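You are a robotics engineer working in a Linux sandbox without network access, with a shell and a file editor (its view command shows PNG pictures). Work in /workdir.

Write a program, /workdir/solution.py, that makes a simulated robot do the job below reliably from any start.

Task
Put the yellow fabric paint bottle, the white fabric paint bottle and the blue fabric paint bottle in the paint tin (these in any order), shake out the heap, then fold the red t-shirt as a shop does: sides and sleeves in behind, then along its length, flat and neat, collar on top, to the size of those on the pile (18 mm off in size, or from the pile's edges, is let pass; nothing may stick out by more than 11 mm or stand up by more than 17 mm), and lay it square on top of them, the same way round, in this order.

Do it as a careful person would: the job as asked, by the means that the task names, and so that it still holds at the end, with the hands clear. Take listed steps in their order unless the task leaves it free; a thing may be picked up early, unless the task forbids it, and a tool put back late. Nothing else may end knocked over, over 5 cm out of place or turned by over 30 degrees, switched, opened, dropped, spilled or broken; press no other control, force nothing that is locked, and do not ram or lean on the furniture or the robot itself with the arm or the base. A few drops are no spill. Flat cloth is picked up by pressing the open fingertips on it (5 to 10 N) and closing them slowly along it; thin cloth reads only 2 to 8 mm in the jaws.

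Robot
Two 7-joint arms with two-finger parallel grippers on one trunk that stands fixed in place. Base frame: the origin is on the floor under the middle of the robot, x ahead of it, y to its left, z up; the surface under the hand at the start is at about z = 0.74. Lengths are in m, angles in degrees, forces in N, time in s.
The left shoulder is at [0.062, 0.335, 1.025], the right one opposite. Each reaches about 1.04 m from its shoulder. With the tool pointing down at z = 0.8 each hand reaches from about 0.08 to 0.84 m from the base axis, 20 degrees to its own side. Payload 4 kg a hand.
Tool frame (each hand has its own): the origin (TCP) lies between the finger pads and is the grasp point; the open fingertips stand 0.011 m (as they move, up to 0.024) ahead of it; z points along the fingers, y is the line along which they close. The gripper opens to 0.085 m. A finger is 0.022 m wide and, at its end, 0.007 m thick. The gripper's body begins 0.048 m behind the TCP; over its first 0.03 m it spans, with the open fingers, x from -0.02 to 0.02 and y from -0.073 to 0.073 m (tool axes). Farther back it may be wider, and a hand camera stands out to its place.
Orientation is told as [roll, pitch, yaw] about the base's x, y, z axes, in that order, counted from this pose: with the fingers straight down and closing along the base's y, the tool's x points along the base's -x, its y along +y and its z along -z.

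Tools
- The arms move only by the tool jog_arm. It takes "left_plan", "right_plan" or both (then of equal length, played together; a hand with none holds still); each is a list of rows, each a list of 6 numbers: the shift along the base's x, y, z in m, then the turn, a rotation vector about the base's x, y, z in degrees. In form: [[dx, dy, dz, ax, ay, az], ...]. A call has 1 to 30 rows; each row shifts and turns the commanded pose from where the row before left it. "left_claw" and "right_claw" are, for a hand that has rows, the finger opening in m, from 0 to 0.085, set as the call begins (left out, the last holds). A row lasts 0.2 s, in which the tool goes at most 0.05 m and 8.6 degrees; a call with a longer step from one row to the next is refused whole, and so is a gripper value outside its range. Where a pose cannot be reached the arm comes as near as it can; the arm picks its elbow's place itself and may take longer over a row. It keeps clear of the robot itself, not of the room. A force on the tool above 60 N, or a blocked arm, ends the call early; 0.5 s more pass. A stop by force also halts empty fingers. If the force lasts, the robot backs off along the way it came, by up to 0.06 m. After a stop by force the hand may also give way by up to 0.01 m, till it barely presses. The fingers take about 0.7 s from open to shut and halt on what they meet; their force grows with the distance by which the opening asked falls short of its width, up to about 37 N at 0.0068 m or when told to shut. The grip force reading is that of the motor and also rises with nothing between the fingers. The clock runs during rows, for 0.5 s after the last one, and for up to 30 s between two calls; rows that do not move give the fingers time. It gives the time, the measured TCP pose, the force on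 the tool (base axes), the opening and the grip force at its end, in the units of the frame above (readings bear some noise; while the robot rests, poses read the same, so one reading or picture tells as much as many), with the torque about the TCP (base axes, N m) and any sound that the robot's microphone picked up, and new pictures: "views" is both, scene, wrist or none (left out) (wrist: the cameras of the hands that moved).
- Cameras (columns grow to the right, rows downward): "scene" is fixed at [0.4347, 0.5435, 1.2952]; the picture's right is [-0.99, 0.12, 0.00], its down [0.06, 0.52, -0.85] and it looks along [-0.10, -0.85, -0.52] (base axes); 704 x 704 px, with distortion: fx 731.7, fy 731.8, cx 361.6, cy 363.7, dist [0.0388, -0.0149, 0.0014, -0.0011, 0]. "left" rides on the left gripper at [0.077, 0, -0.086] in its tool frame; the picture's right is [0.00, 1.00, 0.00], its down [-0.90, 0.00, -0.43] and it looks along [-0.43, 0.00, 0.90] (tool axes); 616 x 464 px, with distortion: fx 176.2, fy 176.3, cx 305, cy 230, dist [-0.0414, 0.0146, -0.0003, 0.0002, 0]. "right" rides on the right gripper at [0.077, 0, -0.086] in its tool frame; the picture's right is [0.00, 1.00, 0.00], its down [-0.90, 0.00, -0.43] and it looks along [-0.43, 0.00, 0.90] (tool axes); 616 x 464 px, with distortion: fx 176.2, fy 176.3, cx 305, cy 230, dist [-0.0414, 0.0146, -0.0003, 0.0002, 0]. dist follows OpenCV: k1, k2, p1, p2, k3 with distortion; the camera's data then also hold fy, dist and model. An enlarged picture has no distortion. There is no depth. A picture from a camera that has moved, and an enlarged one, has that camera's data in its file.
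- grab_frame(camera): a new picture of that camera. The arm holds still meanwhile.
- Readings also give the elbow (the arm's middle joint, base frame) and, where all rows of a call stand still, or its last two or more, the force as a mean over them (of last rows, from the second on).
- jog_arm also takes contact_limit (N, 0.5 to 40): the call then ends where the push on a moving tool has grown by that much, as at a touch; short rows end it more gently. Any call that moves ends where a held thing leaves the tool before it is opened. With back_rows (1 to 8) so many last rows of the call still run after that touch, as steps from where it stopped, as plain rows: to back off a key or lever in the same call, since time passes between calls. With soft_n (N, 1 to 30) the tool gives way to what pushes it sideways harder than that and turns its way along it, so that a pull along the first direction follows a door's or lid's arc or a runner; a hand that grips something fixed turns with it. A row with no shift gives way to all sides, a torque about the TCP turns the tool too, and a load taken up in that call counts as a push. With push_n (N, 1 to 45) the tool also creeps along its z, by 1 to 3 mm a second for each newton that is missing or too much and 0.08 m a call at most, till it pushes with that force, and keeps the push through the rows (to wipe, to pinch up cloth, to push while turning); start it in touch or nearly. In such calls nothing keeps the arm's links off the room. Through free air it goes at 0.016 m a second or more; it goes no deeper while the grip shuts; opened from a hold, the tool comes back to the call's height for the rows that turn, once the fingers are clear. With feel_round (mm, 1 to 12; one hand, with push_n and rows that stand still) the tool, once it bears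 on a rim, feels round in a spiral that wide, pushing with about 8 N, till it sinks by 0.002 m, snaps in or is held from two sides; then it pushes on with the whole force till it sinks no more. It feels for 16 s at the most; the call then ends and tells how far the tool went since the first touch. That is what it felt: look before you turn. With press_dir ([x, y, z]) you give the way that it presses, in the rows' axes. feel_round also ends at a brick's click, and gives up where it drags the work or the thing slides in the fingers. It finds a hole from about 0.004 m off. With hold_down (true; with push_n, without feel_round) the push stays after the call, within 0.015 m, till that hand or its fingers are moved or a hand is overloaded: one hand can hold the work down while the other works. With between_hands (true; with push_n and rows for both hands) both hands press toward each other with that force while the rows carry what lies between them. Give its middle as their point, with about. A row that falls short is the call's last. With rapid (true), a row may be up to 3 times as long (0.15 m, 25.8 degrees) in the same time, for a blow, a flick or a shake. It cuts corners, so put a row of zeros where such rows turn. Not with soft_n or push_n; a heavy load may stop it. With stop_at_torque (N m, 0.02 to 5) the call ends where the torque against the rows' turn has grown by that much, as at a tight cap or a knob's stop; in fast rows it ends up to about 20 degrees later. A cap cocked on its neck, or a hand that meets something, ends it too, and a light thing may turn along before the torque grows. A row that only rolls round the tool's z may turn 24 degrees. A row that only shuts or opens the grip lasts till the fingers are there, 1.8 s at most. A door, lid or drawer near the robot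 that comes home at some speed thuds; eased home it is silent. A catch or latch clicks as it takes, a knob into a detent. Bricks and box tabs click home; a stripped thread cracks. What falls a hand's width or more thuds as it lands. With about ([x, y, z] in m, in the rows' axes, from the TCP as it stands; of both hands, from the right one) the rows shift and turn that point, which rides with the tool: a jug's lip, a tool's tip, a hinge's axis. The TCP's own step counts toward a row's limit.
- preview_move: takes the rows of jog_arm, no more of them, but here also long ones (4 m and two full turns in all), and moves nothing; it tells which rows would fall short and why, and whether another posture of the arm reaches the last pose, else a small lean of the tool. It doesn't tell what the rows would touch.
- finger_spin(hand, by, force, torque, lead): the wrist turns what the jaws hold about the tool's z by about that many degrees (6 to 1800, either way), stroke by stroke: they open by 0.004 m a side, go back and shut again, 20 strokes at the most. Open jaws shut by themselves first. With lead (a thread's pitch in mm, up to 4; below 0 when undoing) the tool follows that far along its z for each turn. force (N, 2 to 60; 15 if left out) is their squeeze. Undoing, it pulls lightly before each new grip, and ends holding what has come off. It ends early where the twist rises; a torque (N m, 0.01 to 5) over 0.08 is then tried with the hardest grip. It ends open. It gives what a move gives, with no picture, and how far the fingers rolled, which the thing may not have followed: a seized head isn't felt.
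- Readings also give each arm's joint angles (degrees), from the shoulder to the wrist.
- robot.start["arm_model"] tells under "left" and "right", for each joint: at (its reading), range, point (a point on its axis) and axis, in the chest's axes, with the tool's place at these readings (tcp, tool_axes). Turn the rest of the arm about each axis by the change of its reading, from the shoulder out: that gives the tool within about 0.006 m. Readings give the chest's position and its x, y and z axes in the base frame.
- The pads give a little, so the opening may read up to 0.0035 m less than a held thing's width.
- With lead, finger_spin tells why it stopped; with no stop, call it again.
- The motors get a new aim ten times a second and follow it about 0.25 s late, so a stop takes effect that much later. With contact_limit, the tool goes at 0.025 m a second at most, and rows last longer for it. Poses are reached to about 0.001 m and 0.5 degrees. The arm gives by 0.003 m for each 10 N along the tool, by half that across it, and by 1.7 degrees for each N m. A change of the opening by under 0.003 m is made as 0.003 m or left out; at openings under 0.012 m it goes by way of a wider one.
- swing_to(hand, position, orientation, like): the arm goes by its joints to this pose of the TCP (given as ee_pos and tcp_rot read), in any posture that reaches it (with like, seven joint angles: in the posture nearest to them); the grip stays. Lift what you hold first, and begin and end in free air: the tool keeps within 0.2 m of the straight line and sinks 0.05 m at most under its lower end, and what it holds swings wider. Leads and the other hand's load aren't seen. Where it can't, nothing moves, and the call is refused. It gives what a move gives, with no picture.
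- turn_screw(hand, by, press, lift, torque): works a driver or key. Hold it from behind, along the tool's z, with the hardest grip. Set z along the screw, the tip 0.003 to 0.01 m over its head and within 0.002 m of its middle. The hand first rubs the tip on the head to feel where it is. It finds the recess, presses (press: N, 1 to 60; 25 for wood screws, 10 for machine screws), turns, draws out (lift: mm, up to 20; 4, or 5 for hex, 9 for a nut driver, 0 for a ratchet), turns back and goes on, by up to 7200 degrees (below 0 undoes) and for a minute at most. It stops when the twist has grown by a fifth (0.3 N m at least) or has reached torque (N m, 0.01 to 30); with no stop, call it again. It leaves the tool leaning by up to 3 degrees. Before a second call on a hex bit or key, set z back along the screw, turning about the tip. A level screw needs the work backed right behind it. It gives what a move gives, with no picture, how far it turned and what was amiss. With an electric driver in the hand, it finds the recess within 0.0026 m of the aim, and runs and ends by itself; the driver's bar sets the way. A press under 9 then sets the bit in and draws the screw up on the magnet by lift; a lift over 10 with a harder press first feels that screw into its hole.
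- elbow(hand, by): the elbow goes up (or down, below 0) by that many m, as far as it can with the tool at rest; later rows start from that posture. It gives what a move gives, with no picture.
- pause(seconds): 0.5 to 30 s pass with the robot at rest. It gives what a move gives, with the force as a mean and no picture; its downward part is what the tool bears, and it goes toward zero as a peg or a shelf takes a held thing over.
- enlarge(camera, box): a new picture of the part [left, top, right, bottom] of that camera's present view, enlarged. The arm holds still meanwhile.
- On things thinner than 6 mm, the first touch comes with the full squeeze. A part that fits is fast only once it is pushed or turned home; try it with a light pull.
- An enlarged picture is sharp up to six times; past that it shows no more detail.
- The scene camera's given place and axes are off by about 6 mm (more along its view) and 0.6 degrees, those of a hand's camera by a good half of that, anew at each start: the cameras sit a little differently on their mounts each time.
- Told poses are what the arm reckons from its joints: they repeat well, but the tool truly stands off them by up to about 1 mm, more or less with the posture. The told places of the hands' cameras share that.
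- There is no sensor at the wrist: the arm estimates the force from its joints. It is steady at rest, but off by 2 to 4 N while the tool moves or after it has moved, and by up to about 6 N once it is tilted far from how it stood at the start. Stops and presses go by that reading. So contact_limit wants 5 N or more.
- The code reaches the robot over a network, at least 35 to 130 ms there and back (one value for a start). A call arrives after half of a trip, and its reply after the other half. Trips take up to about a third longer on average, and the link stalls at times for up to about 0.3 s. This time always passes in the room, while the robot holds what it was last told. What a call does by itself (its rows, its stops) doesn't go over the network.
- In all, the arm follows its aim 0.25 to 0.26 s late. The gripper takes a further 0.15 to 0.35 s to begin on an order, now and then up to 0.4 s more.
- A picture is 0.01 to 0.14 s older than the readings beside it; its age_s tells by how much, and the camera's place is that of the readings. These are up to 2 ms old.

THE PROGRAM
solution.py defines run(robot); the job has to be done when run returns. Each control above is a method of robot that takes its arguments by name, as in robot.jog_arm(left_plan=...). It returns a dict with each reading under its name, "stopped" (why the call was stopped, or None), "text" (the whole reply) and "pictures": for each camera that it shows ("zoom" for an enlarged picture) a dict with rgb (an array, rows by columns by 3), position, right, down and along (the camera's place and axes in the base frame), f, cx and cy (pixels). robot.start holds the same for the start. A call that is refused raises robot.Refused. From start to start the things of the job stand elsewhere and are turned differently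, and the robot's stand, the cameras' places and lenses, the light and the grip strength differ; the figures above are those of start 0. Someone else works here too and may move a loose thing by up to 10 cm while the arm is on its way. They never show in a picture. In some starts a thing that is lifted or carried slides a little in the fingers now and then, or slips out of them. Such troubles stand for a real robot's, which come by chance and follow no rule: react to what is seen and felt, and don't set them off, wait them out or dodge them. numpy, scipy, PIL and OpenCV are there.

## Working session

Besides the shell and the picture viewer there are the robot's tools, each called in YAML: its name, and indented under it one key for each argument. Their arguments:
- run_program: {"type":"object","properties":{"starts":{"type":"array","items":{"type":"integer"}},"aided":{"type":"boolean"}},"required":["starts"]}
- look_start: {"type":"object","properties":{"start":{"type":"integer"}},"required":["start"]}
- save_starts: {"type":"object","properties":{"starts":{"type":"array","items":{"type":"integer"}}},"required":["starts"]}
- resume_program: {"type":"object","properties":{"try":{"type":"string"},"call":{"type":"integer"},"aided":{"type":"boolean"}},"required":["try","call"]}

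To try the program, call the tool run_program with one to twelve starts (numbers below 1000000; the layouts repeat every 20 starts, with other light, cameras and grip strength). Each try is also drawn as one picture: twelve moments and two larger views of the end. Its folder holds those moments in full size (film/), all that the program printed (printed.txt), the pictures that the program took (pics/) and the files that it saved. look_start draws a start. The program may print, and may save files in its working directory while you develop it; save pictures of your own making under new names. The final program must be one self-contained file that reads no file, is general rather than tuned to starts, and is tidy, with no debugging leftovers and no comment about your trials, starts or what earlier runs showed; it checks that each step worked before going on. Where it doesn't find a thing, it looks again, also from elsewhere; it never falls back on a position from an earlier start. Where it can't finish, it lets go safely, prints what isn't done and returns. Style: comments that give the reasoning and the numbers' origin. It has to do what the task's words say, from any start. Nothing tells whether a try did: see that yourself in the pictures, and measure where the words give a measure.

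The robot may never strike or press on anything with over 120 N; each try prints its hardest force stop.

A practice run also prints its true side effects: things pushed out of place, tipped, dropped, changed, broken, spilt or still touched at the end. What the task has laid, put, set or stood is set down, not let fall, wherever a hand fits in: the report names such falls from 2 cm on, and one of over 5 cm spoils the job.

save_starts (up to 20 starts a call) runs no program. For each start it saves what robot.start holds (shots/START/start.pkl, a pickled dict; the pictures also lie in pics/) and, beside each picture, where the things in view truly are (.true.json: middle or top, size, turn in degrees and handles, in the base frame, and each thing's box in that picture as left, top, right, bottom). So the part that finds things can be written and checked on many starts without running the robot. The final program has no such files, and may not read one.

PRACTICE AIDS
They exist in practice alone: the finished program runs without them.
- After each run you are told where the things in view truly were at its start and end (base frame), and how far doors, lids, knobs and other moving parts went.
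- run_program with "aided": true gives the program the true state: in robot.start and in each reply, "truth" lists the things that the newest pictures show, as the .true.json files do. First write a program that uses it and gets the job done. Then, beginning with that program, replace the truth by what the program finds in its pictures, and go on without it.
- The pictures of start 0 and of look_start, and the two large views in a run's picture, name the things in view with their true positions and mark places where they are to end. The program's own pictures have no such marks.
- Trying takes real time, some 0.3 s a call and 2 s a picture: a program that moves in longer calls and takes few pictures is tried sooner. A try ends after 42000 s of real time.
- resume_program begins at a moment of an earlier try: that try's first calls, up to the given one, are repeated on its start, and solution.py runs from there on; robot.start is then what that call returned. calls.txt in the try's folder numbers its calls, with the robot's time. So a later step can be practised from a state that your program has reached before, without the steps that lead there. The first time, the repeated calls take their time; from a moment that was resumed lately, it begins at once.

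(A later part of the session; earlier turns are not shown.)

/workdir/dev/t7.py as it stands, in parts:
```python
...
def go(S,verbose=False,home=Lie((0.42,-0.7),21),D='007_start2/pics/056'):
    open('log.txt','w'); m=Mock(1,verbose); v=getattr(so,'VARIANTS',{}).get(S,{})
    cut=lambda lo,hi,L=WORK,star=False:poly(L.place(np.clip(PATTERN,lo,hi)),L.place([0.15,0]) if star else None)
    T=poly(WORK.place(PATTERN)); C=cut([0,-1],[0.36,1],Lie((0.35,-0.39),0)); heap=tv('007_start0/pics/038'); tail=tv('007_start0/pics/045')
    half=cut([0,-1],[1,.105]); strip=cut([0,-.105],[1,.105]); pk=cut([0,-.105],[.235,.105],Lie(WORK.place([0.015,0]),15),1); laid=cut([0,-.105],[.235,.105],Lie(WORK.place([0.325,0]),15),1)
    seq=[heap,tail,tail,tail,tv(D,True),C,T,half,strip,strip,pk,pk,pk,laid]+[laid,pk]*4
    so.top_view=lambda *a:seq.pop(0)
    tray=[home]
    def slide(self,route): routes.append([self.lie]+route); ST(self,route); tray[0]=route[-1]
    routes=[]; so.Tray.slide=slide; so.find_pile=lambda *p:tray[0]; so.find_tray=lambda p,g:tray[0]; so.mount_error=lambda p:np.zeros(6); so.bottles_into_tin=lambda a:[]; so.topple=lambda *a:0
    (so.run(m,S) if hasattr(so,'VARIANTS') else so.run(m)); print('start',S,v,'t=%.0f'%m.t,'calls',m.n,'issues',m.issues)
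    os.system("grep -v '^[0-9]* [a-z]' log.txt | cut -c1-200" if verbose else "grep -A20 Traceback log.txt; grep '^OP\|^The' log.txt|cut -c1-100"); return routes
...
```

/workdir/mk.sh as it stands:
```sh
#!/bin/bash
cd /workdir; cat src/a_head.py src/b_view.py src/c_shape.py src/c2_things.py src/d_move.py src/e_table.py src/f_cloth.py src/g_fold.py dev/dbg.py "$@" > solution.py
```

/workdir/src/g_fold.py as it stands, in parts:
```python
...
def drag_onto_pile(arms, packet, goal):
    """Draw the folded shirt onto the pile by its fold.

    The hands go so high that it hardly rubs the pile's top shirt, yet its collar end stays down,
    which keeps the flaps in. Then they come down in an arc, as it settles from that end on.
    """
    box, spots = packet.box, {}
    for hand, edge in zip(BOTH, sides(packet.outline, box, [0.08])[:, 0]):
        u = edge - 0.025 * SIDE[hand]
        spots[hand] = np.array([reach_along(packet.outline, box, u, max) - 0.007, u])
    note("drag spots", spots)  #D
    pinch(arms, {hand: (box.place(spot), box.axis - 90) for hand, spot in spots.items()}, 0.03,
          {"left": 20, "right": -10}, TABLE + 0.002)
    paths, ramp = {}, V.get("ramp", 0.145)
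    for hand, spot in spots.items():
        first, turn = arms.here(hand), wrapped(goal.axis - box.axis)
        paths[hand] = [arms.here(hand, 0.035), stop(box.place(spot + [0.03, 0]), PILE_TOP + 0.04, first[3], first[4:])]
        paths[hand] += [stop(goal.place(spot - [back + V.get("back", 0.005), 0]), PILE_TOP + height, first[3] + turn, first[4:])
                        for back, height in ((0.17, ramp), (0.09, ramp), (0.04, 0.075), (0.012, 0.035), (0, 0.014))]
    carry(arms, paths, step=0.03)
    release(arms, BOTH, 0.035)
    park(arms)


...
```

View /workdir/v/a.jpg

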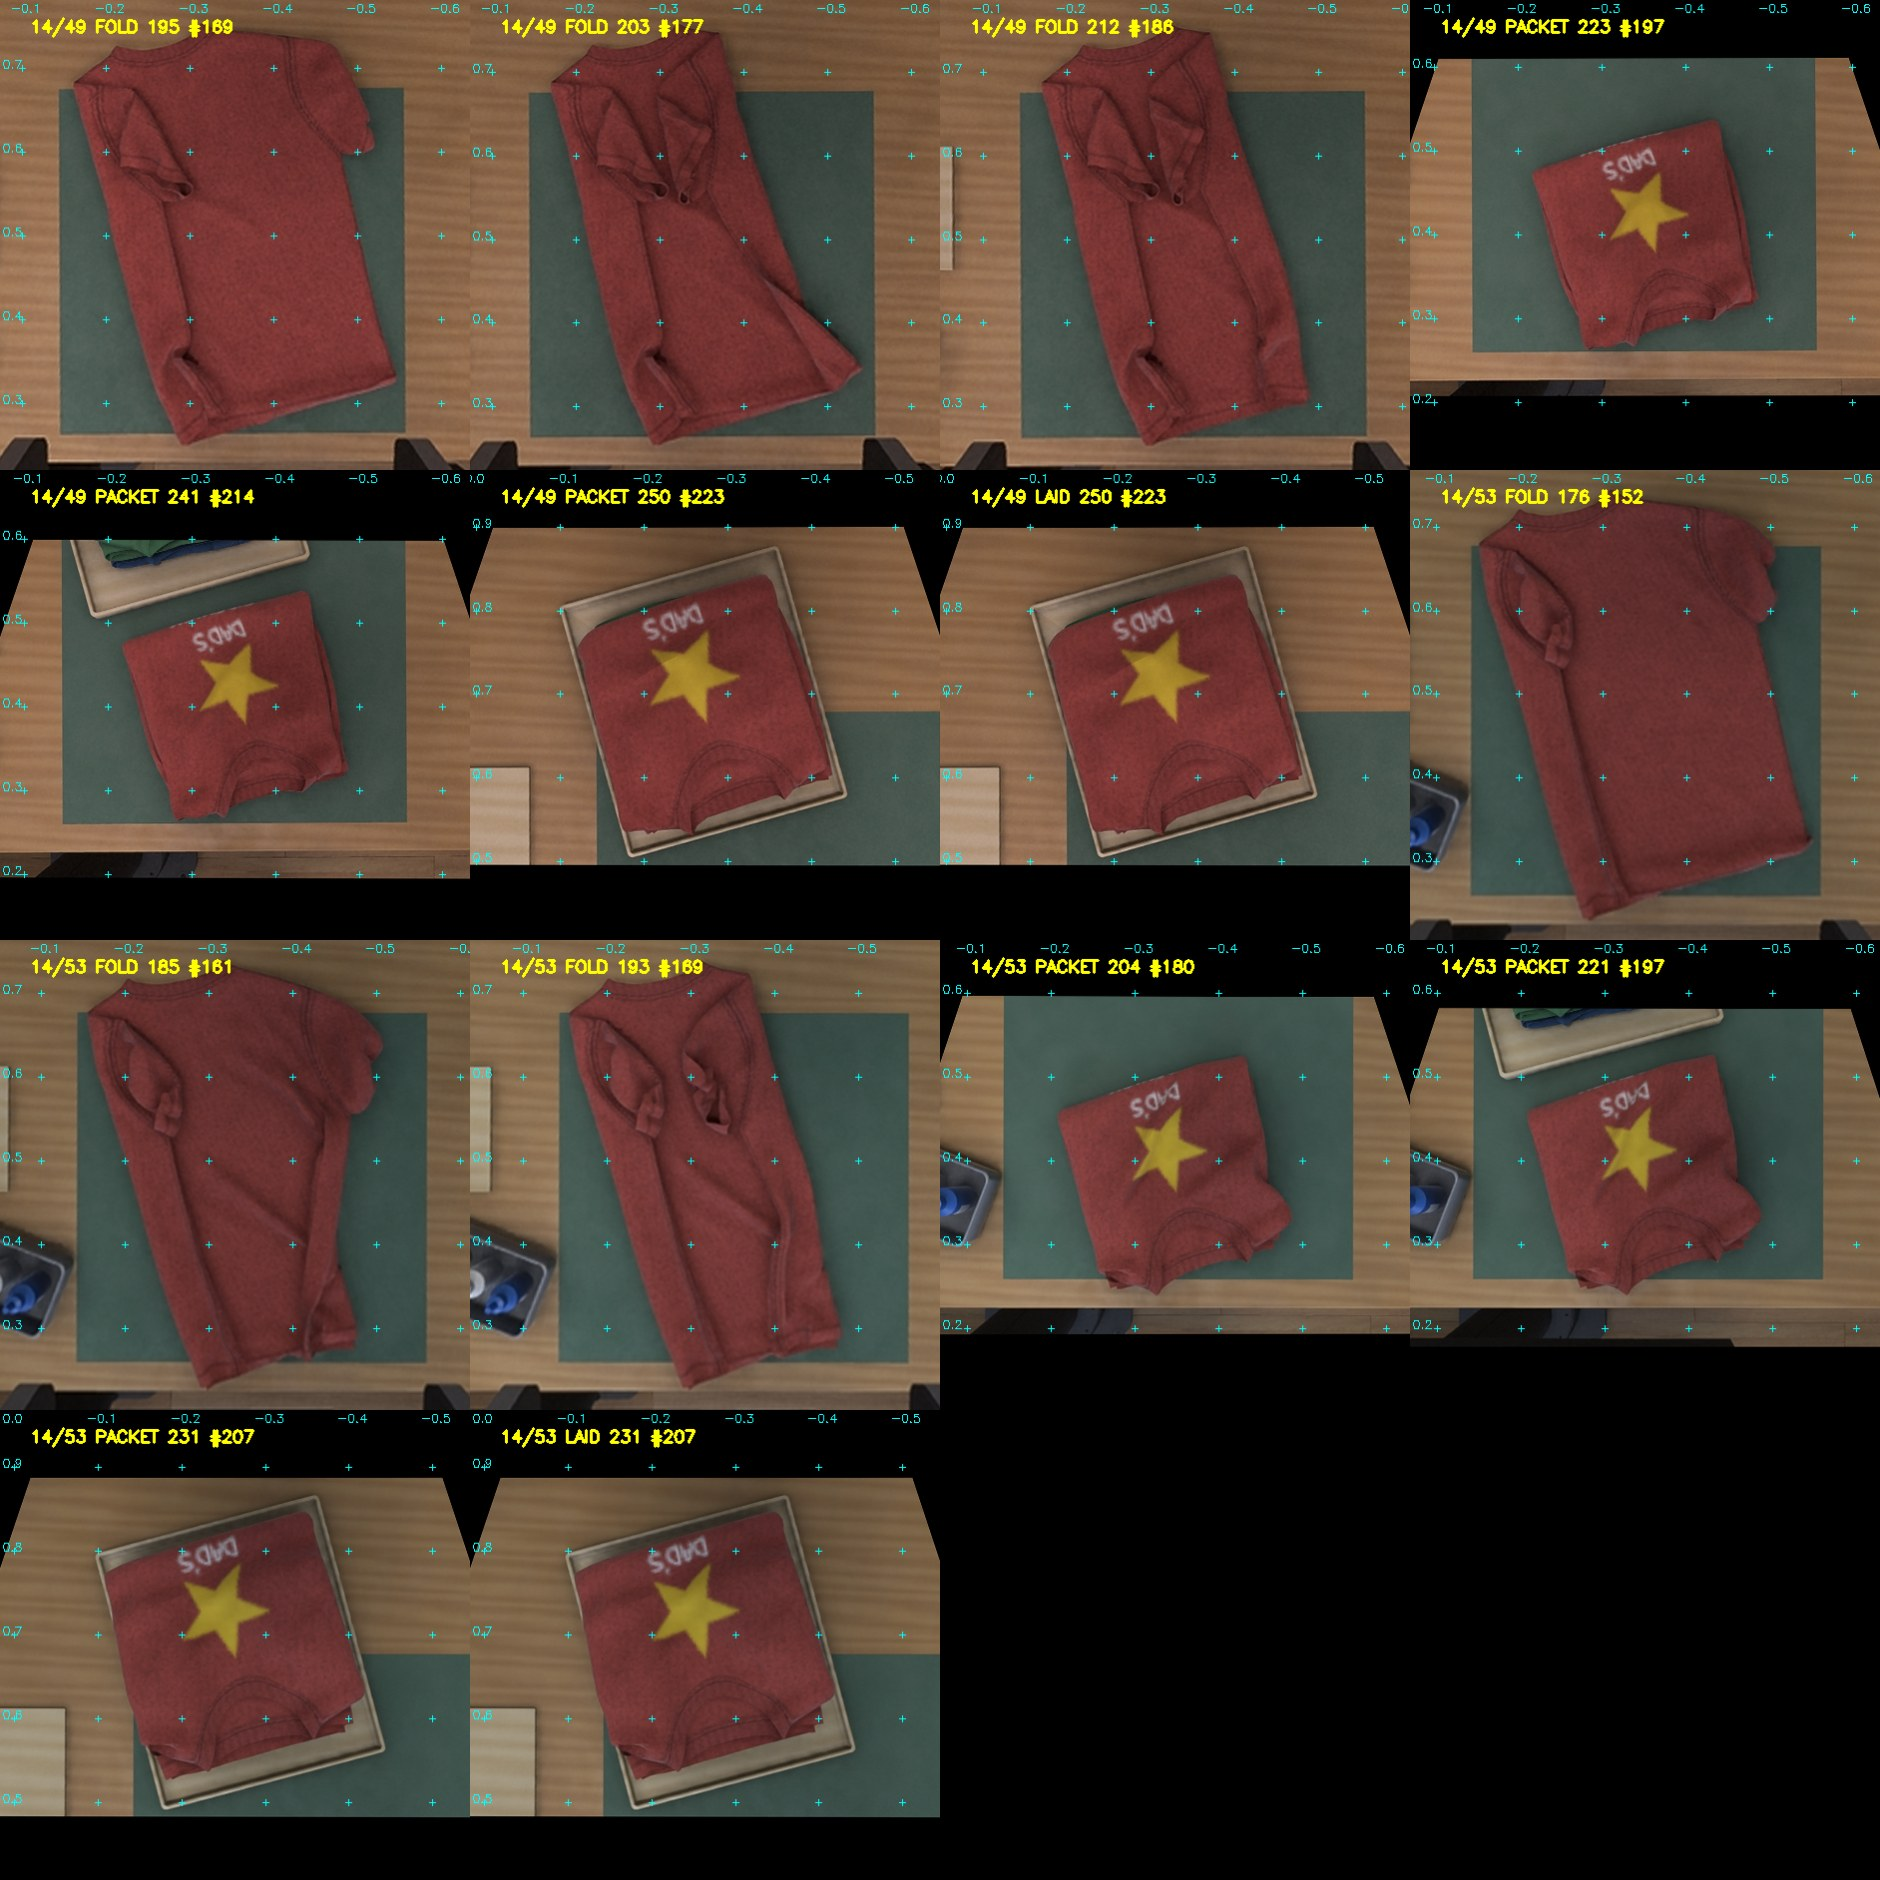

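```bash
cd /workdir; grep -E "^(VARIANT|PACKET|LAID)" runs/01[23]_start*/log.txt | cut -c1-200; sed -i 's/seq=\[heap,tail,tail,tail,/seq=[heap,tail,/; s/np.zeros(6); so.bottles/np.zeros(5); so.bottles/; s/C,T,half,strip,strip,pk/C,T,half,strip,strip,pk/' dev/t7.py; cat > dev/w8.py <<'E'
VARIANTS={60:dict(lenient=1),
 62:dict(lenient=1,cw=0.04,ci=0.008),
 67:dict(lenient=1),
 64:dict(lenient=1),
 71:dict(lenient=1,cw=0.04,ci=0.008),
 75:dict(lenient=1,cw=0.04,ci=0.008)}
E
sed -i 's/V.get("back", 0.005)/V.get("back", 0.002)/' src/g_fold.py; ./mk.sh dev/w8.py; python3 dev/t7.py 60 62 | grep -v "^  #"
```

```text
runs/012_start20/log.txt:VARIANT {'job': <function cheap at 0x7f7b2d0b0860>, 'views': 0}
runs/012_start25/log.txt:VARIANT {'job': <function cheap at 0x7f5f238a0860>, 'views': 0, 'topple': ('yellow', -110), 'drop': (0.7, 0.05)}
runs/012_start27/log.txt:VARIANT {'job': <function cheap at 0x7f45c3b40860>, 'views': 0}
runs/012_start33/log.txt:VARIANT {'job': <function cheap at 0x7f4f1a174860>, 'views': 0, 'topple': ('blue', -60), 'drop': (0.7, 0.0)}
runs/012_start36/log.txt:VARIANT {'job': <function cheap at 0x7f897c484860>, 'views': 0, 'topple': ('white', -20), 'drop': (0.68, 0.1)}
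runs/012_start39/log.txt:VARIANT {'job': <function cheap at 0x7ff0cde30860>, 'views': 0}
runs/013_start21/log.txt:VARIANT {'low': 1, 'ramp': 0.05, 'pat': 8}
runs/013_start22/log.txt:VARIANT {'order': 1, 'cw': 0.05, 'ci': 0.012, 'ramp': 0.13, 'tw': 0.03, 'pat': 20}
runs/013_start22/log.txt:PACKET [ 0.398 -0.362] 13.7 [0.238 0.224]
runs/013_start22/log.txt:LAID [-0.01  -0.001] -0.1 [0.232 0.222] [-0.125 -0.111] [0.105 0.109]
runs/013_start26/log.txt:VARIANT {'shift': 0.13, 'order': 1, 'cw': 0.045, 'ci': 0.015, 'rise': 0.1, 'ramp': 0.05, 'tw': 0.06, 'pat': 8}
runs/013_start26/log.txt:PACKET [ 0.378 -0.371] 18.6 [0.25  0.225]
runs/013_start26/log.txt:LAID [0.002 0.002] -1.0 [0.246 0.227] [-0.12  -0.111] [0.122 0.116]
runs/013_start28/log.txt:VARIANT {'low': 1, 'order': -1, 'cw': 0.07, 'ci': 0.025, 'rise': 0.11, 'ramp': 0.07, 'tw': 0.04, 'topple': ('yellow', -110), 'drop': (0.7, 0.05)}
runs/013_start31/log.txt:VARIANT {'shift': 0.13, 'drift': 0.1, 'order': 1, 'cw': 0.06, 'ci': 0.02, 'rise': 0.18, 'ramp': 0.035, 'tw': 0.05, 'pat': 15}
runs/013_start31/log.txt:PACKET [ 0.408 -0.368] 13.5 [0.253 0.228]
runs/013_start31/log.txt:LAID [-0.01   0.005] -2.0 [0.247 0.23 ] [-0.132 -0.109] [0.11  0.115]
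runs/013_start47/log.txt:VARIANT {'shift': 0.13, 'drift': 0.1, 'order': -1, 'ramp': 0.09, 'tw': 0.05}
  swing left [17. 22.  2. 84. -1. 75. -1.] 0.0
  swing right [-0. 11.  0. 71. -0. 93.  0.] 0.0
  swing right [-0. 11.  0. 71. -0. 93.  0.] 0.0
  swing right [-0. 11.  0. 71. -0. 93.  0.] 0.0
pile (([ 0.42, -0.7 ]), 21.0) (([ 0.42, -0.7 ]), 21.0)
pile (([ 0.39 , -0.865]), 0.0) (([ 0.39 , -0.865]), 0.0)
mount [0. 0. 0. 0. 0.]
STATE 0.028 [ 0.137 -0.233] 4.0     0.00 0.00 0.09 [[0.0, 0.0, 0.0, -0.029, -0.091], [0.0, 0.0, 0.0, -0.245, -0.207]]
OP heap
tail [ 0.624 -0.178] 0.459
STATE 0.102 [ 0.825 -0.18 ] -138.2  YOKE   0.00 0.15 1.00 [[0.0, -0.093, 0.031, 0.146, 0.238], [0.0, -0.19, -0.183, -0.256, -0.205]]
OP right cuff
tail [ 0.691 -0.135] 0.515
STATE 0.181 [ 0.285 -0.389] 15.0 HEM YOKE  FLAT 1.00 1.00 1.00 [[0.175, 0.176, 0.178, 0.262, 0.208], [-0.176, -0.177, -0.178, -0.264, -0.21]]
left spots {'left': ([0.337, 0.253]), 'right': ([0.02066023, 0.16236613])}
FOLD 0.141 [ 0.285 -0.393] 14.8  YOKE   0.83 0.50 0.88 [[0.112, 0.112, 0.113, 0.113, 0.113], [-0.172, -0.173, -0.173, -0.256, -0.206]]
right spot [ 0.337 -0.253] -0.10288622495326906
FOLD 0.101 [ 0.285 -0.393] 14.8  YOKE   0.64 0.00 0.70 [[0.112, 0.112, 0.113, 0.113, 0.113], [-0.106, -0.105, -0.105, -0.103, -0.104]]
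right spot [ 0.02135089 -0.09299703] -0.08396976532717355
FOLD 0.101 [ 0.285 -0.393] 14.8  YOKE   0.64 0.00 0.70 [[0.112, 0.112, 0.113, 0.113, 0.113], [-0.106, -0.105, -0.105, -0.103, -0.104]]
STRIP [ 0.285 -0.39 ] 15.1 [[0.109, 0.109, 0.109, 0.109, 0.109, 0.109, 0.109, 0.108, 0.108, 0.108, 0.108, 0.108, 0.109], [-0.109, -0.109, -0.109, -0.109, -0.109, -0.109, -0.109, -0.109, -0.108, -0.108
HEM [0.012 0.012 0.013 0.013 0.013 0.013 0.012 0.012] 0.0005 [[0.109, 0.109, 0.109], [-0.108, -0.108, -0.108]]
PACKET [ 0.413 -0.356] 14.9 [0.245 0.22 ] [0.    0.    0.001 0.   ] []
STEREO packet None
pile (([ 0.39 , -0.865]), 0.0) (([ 0.39 , -0.865]), 0.0)
pile (([ 0.7148, -0.275 ]), (-165.1)) (([ 0.7148, -0.275 ]), (-165.1))
PACKET [ 0.413 -0.356] 14.9 [0.245 0.22 ] [0.    0.    0.001 0.   ] []
drag spots {'left': ([0.11418231, 0.08311775]), 'right': ([ 0.11440737, -0.08280401])}
PACKET [ 0.713 -0.276] 15.0 [0.246 0.22 ] [0.    0.    0.    0.001] []
LAID [-0.002  0.   ] 0.1 [-0.124 -0.109] [0.12  0.109] []
STEREO laid None
pile (([ 0.7148, -0.275 ]), (-165.1)) (([ 0.7148, -0.275 ]), (-165.1))
pile (([ 0.42, -0.7 ]), 21.0) (([ 0.42, -0.7 ]), 21.0)
STEREO home None
OP heap
OP right cuff
 r[-13, -5, -14, 100, -1, 84, -1]
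start 60 {'lenient': 1} t=232 calls 113 issues []
start 62 {'lenient': 1, 'cw': 0.04, 'ci': 0.008} t=232 calls 113 issues []
packet 0.036 gingham 0.053 board 0.056 [ 0.233 -1.   ] [ 0.987 -0.092]
packet 0.0 gingham 0.12 board 0.056 [ 0.227 -0.882] [ 0.899 -0.105]/workdir/dev/t7.py:26: SyntaxWarning: invalid escape sequence '\|'
  os.system("grep -v '^[0-9]* [a-z]' log.txt | cut -c1-200" if verbose else "grep -A20 Traceback log.txt; grep '^OP\|^The' log.txt|cut -c1-100"); return routes
```

```bash
cd /workdir; sed -i 's/\[back + V.get("back", 0.002), 0\]/[back, 0]/' src/g_fold.py; ./mk.sh dev/w8.py; python3 dev/t7.py 60 2>&1 | grep -E "LAID|start|Trace"
```

```text
  os.system("grep -v '^[0-9]* [a-z]' log.txt | cut -c1-200" if verbose else "grep -A20 Traceback log.txt; grep '^OP\|^The' log.txt|cut -c1-100"); return routes
LAID [-0.002  0.   ] 0.1 [-0.124 -0.109] [0.12  0.109] []
start 60 {'lenient': 1} t=232 calls 113 issues []
```

run_program:
  starts: [60,62,67,64,71,75]
  aided: true

```text
start 60: the program ran to its end; ended at 461 s after 239 calls; force stops 0; side effects: none; picture: runs/015_start60/film.png
truly, at the start (base frame, m): fabric paint bottle middle [0.499, 0.059, 0.784], turned -86.0 degrees; paint tin top [0.387, 0.006, 0.744], turned -86.0 degrees; fabric paint bottle middle [0.511, -0.03, 0.784], turned -86.0 degrees; fabric paint bottle middle [0.587, 0.021, 0.784], turned -86.0 degrees; red t-shirt middle [0.485, -0.362, 0.777], its own corners (two of the hem, then the upper outer ends) [[0.497, -0.43, 0.742], [0.468, -0.385, 0.742], [0.475, -0.252, 0.741], [0.548, -0.376, 0.745]], the middle of its top edge [0.492, -0.328, 0.798], 16% lying open; mixing board middle [0.542, 0.017, 0.742], turned -86.0 degrees; folded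 green t-shirt middle [0.397, -0.675, 0.777], turned -91.0 degrees; paint tin middle [0.387, 0.006, 0.757], turned -86.0 degrees; folded blue t-shirt middle [0.403, -0.674, 0.756], turned -92.0 degrees; shirt tray middle [0.401, -0.675, 0.747], turned -92.0 degrees
truly, at the end (base frame, m): fabric paint bottle middle [0.387, 0.053, 0.783], turned -86.0 degrees; paint tin top [0.387, 0.006, 0.744], turned -86.0 degrees; fabric paint bottle middle [0.389, 0.013, 0.783], turned -86.0 degrees; fabric paint bottle middle [0.392, -0.027, 0.783], turned -86.0 degrees; red t-shirt middle [0.389, -0.682, 0.801], its own corners (two of the hem, then the upper outer ends) [[0.496, -0.668, 0.796], [0.507, -0.746, 0.803], [0.389, -0.744, 0.802], [0.371, -0.632, 0.796]], the middle of its top edge [0.501, -0.681, 0.799], 28% lying open; mixing board middle [0.542, 0.017, 0.742], turned -86.0 degrees; paint tin middle [0.387, 0.006, 0.757], turned -86.0 degrees

start 62: the program ran to its end; ended at 609 s after 287 calls; force stops 0; side effects: none; picture: runs/015_start62/film.png
truly, at the start (base frame, m): fabric paint bottle middle [0.5, 0.06, 0.784], turned -90.0 degrees; paint tin top [0.346, 0.017, 0.744], turned -108.0 degrees; fabric paint bottle middle [0.505, -0.03, 0.784], turned -90.0 degrees; fabric paint bottle middle [0.585, 0.015, 0.784], turned -90.0 degrees; red t-shirt middle [0.465, -0.338, 0.777], its own corners (two of the hem, then the upper outer ends) [[0.453, -0.27, 0.742], [0.483, -0.314, 0.742], [0.475, -0.447, 0.741], [0.402, -0.324, 0.745]], the middle of its top edge [0.458, -0.372, 0.798], 16% lying open; paint tin middle [0.346, 0.017, 0.757], turned -108.0 degrees; mixing board middle [0.54, 0.015, 0.742], turned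 -90.0 degrees
truly, at the end (base frame, m): fabric paint bottle middle [0.36, 0.055, 0.783], turned -90.0 degrees; paint tin top [0.346, 0.017, 0.744], turned -108.0 degrees; fabric paint bottle middle [0.348, 0.016, 0.783], turned -89.0 degrees; fabric paint bottle middle [0.336, -0.021, 0.783], turned -89.0 degrees; red t-shirt middle [0.564, -0.409, 0.746], its own corners (two of the hem, then the upper outer ends) [[0.346, -0.591, 0.75], [0.329, -0.255, 0.748], [0.675, -0.144, 0.75], [0.679, -0.592, 0.75]], the middle of its top edge [0.573, -0.409, 0.746], 69% lying open; mixing board middle [0.54, 0.015, 0.742], turned -90.0 degrees; paint tin middle [0.346, 0.017, 0.757], turned -108.0 degrees
The red shirt is not folded and laid on the pile as asked: overtime.

start 67: the program ran to its end; ended at 611 s after 302 calls; force stops 0; side effects: none; picture: runs/015_start67/film.png
truly, at the start (base frame, m): fabric paint bottle middle [0.496, 0.028, 0.784], turned -84.0 degrees; paint tin top [0.37, -0.046, 0.744], turned -76.0 degrees; fabric paint bottle middle [0.51, -0.061, 0.784], turned -84.0 degrees; fabric paint bottle middle [0.585, -0.008, 0.784], turned -84.0 degrees; red t-shirt middle [0.484, -0.34, 0.775], its own corners (two of the hem, then the upper outer ends) [[0.404, -0.335, 0.742], [0.479, -0.317, 0.741], [0.501, -0.438, 0.741], [0.423, -0.267, 0.743]], the middle of its top edge [0.575, -0.393, 0.741], 17% lying open; mixing board middle [0.54, -0.013, 0.742], turned -84.0 degrees; paint tin middle [0.37, -0.046, 0.757], turned -76.0 degrees; folded green t-shirt middle [0.437, -0.669, 0.777], turned -96.0 degrees; folded blue t-shirt middle [0.443, -0.673, 0.756], turned -97.0 degrees; shirt tray middle [0.441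, -0.67, 0.747], turned -96.0 degrees
truly, at the end (base frame, m): fabric paint bottle middle [0.363, -0.008, 0.783], turned -84.0 degrees; fabric paint bottle middle [0.374, -0.046, 0.783], turned -84.0 degrees; fabric paint bottle middle [0.383, -0.08, 0.783], turned -85.0 degrees; red t-shirt middle [0.422, -0.679, 0.799], its own corners (two of the hem, then the upper outer ends) [[0.551, -0.668, 0.799], [0.545, -0.737, 0.799], [0.445, -0.736, 0.799], [0.381, -0.648, 0.794]], the middle of its top edge [0.526, -0.672, 0.802], 29% lying open; mixing board middle [0.543, -0.022, 0.742], turned -83.0 degrees; paint tin middle [0.37, -0.046, 0.757], turned -76.0 degrees

start 64: the program ran to its end; ended at 495 s after 256 calls; force stops 0; side effects: none; picture: runs/015_start64/film.png
truly, at the start (base frame, m): fabric paint bottle middle [0.491, 0.049, 0.784], turned -84.0 degrees; paint tin top [0.354, 0.07, 0.744], turned -56.0 degrees; fabric paint bottle middle [0.506, -0.04, 0.784], turned -84.0 degrees; fabric paint bottle middle [0.581, 0.014, 0.784], turned -84.0 degrees; red t-shirt middle [0.465, -0.338, 0.777], its own corners (two of the hem, then the upper outer ends) [[0.453, -0.27, 0.742], [0.483, -0.314, 0.742], [0.475, -0.447, 0.741], [0.402, -0.324, 0.745]], the middle of its top edge [0.458, -0.372, 0.798], 16% lying open; paint tin middle [0.354, 0.07, 0.757], turned -56.0 degrees; mixing board middle [0.536, 0.009, 0.742], turned -84.0 degrees
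truly, at the end (base frame, m): fabric paint bottle middle [0.333, 0.099, 0.783], turned -83.0 degrees; paint tin top [0.354, 0.069, 0.744], turned -56.0 degrees; fabric paint bottle middle [0.356, 0.066, 0.783], turned -84.0 degrees; fabric paint bottle middle [0.379, 0.032, 0.783], turned -83.0 degrees; red t-shirt middle [0.415, -0.744, 0.799], its own corners (two of the hem, then the upper outer ends) [[0.529, -0.7, 0.792], [0.544, -0.796, 0.804], [0.415, -0.785, 0.792], [0.397, -0.67, 0.796]], the middle of its top edge [0.523, -0.728, 0.793], 28% lying open; paint tin middle [0.354, 0.069, 0.757], turned -56.0 degrees; mixing board middle [0.536, 0.009, 0.742], turned -84.0 degrees

start 71: the program ran to its end; ended at 669 s after 349 calls; force stops 0; side effects: none; picture: runs/015_start71/film.png
truly, at the start (base frame, m): fabric paint bottle middle [0.491, 0.046, 0.784], turned -74.0 degrees; paint tin top [0.36, -0.011, 0.744], turned -66.0 degrees; fabric paint bottle middle [0.52, -0.039, 0.784], turned -74.0 degrees; fabric paint bottle middle [0.585, 0.026, 0.784], turned -74.0 degrees; red t-shirt middle [0.466, -0.36, 0.775], its own corners (two of the hem, then the upper outer ends) [[0.547, -0.365, 0.742], [0.471, -0.383, 0.741], [0.449, -0.262, 0.741], [0.527, -0.433, 0.743]], the middle of its top edge [0.375, -0.307, 0.741], 17% lying open; paint tin middle [0.36, -0.011, 0.757], turned -66.0 degrees; mixing board middle [0.541, 0.014, 0.742], turned -74.0 degrees
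truly, at the end (base frame, m): fabric paint bottle middle [0.346, 0.026, 0.783], turned -75.0 degrees; fabric paint bottle middle [1.023, 0.144, 0.755], turned 28.0 degrees; fabric paint bottle middle [0.38, -0.049, 0.783], turned -74.0 degrees; red t-shirt middle [0.405, -0.755, 0.799], its own corners (two of the hem, then the upper outer ends) [[0.498, -0.605, 0.757], [0.536, -0.81, 0.8], [0.409, -0.856, 0.797], [0.335, -0.71, 0.802]], the middle of its top edge [0.507, -0.733, 0.794], 31% lying open; mixing board middle [0.541, 0.014, 0.742], turned -74.0 degrees; paint tin middle [0.36, -0.011, 0.757], turned -66.0 degrees
The bottles are not all in the tin: not seen in it: white.
The red shirt is not folded and laid on the pile as asked: it is not of the pile's size and has a part that sticks out and is not square on the pile.

start 75: the program ran to its end; ended at 600 s after 284 calls; force stops 0; side effects: none; picture: runs/015_start75/film.png
truly, at the start (base frame, m): fabric paint bottle middle [0.496, 0.068, 0.784], turned -84.0 degrees; paint tin top [0.359, 0.024, 0.744], turned -117.0 degrees; fabric paint bottle middle [0.51, -0.021, 0.784], turned -84.0 degrees; fabric paint bottle middle [0.585, 0.032, 0.784], turned -84.0 degrees; red t-shirt middle [0.485, -0.362, 0.777], its own corners (two of the hem, then the upper outer ends) [[0.497, -0.43, 0.742], [0.468, -0.385, 0.742], [0.475, -0.252, 0.741], [0.548, -0.376, 0.745]], the middle of its top edge [0.492, -0.328, 0.798], 16% lying open; paint tin middle [0.359, 0.024, 0.757], turned -117.0 degrees; mixing board middle [0.54, 0.027, 0.742], turned -84.0 degrees
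truly, at the end (base frame, m): fabric paint bottle middle [0.378, 0.061, 0.783], turned -84.0 degrees; paint tin top [0.359, 0.024, 0.744], turned -117.0 degrees; fabric paint bottle middle [0.36, 0.027, 0.783], turned -88.0 degrees; fabric paint bottle middle [0.341, -0.009, 0.783], turned -85.0 degrees; red t-shirt middle [0.605, -0.391, 0.752], its own corners (two of the hem, then the upper outer ends) [[0.693, -0.631, 0.805], [0.654, -0.372, 0.775], [0.679, -0.162, 0.75], [0.598, -0.341, 0.769]], the middle of its top edge [0.442, -0.284, 0.748], 37% lying open; mixing board middle [0.54, 0.027, 0.742], turned -84.0 degrees; paint tin middle [0.359, 0.024, 0.757], turned -117.0 degrees
The red shirt is not folded and laid on the pile as asked: overtime.
```

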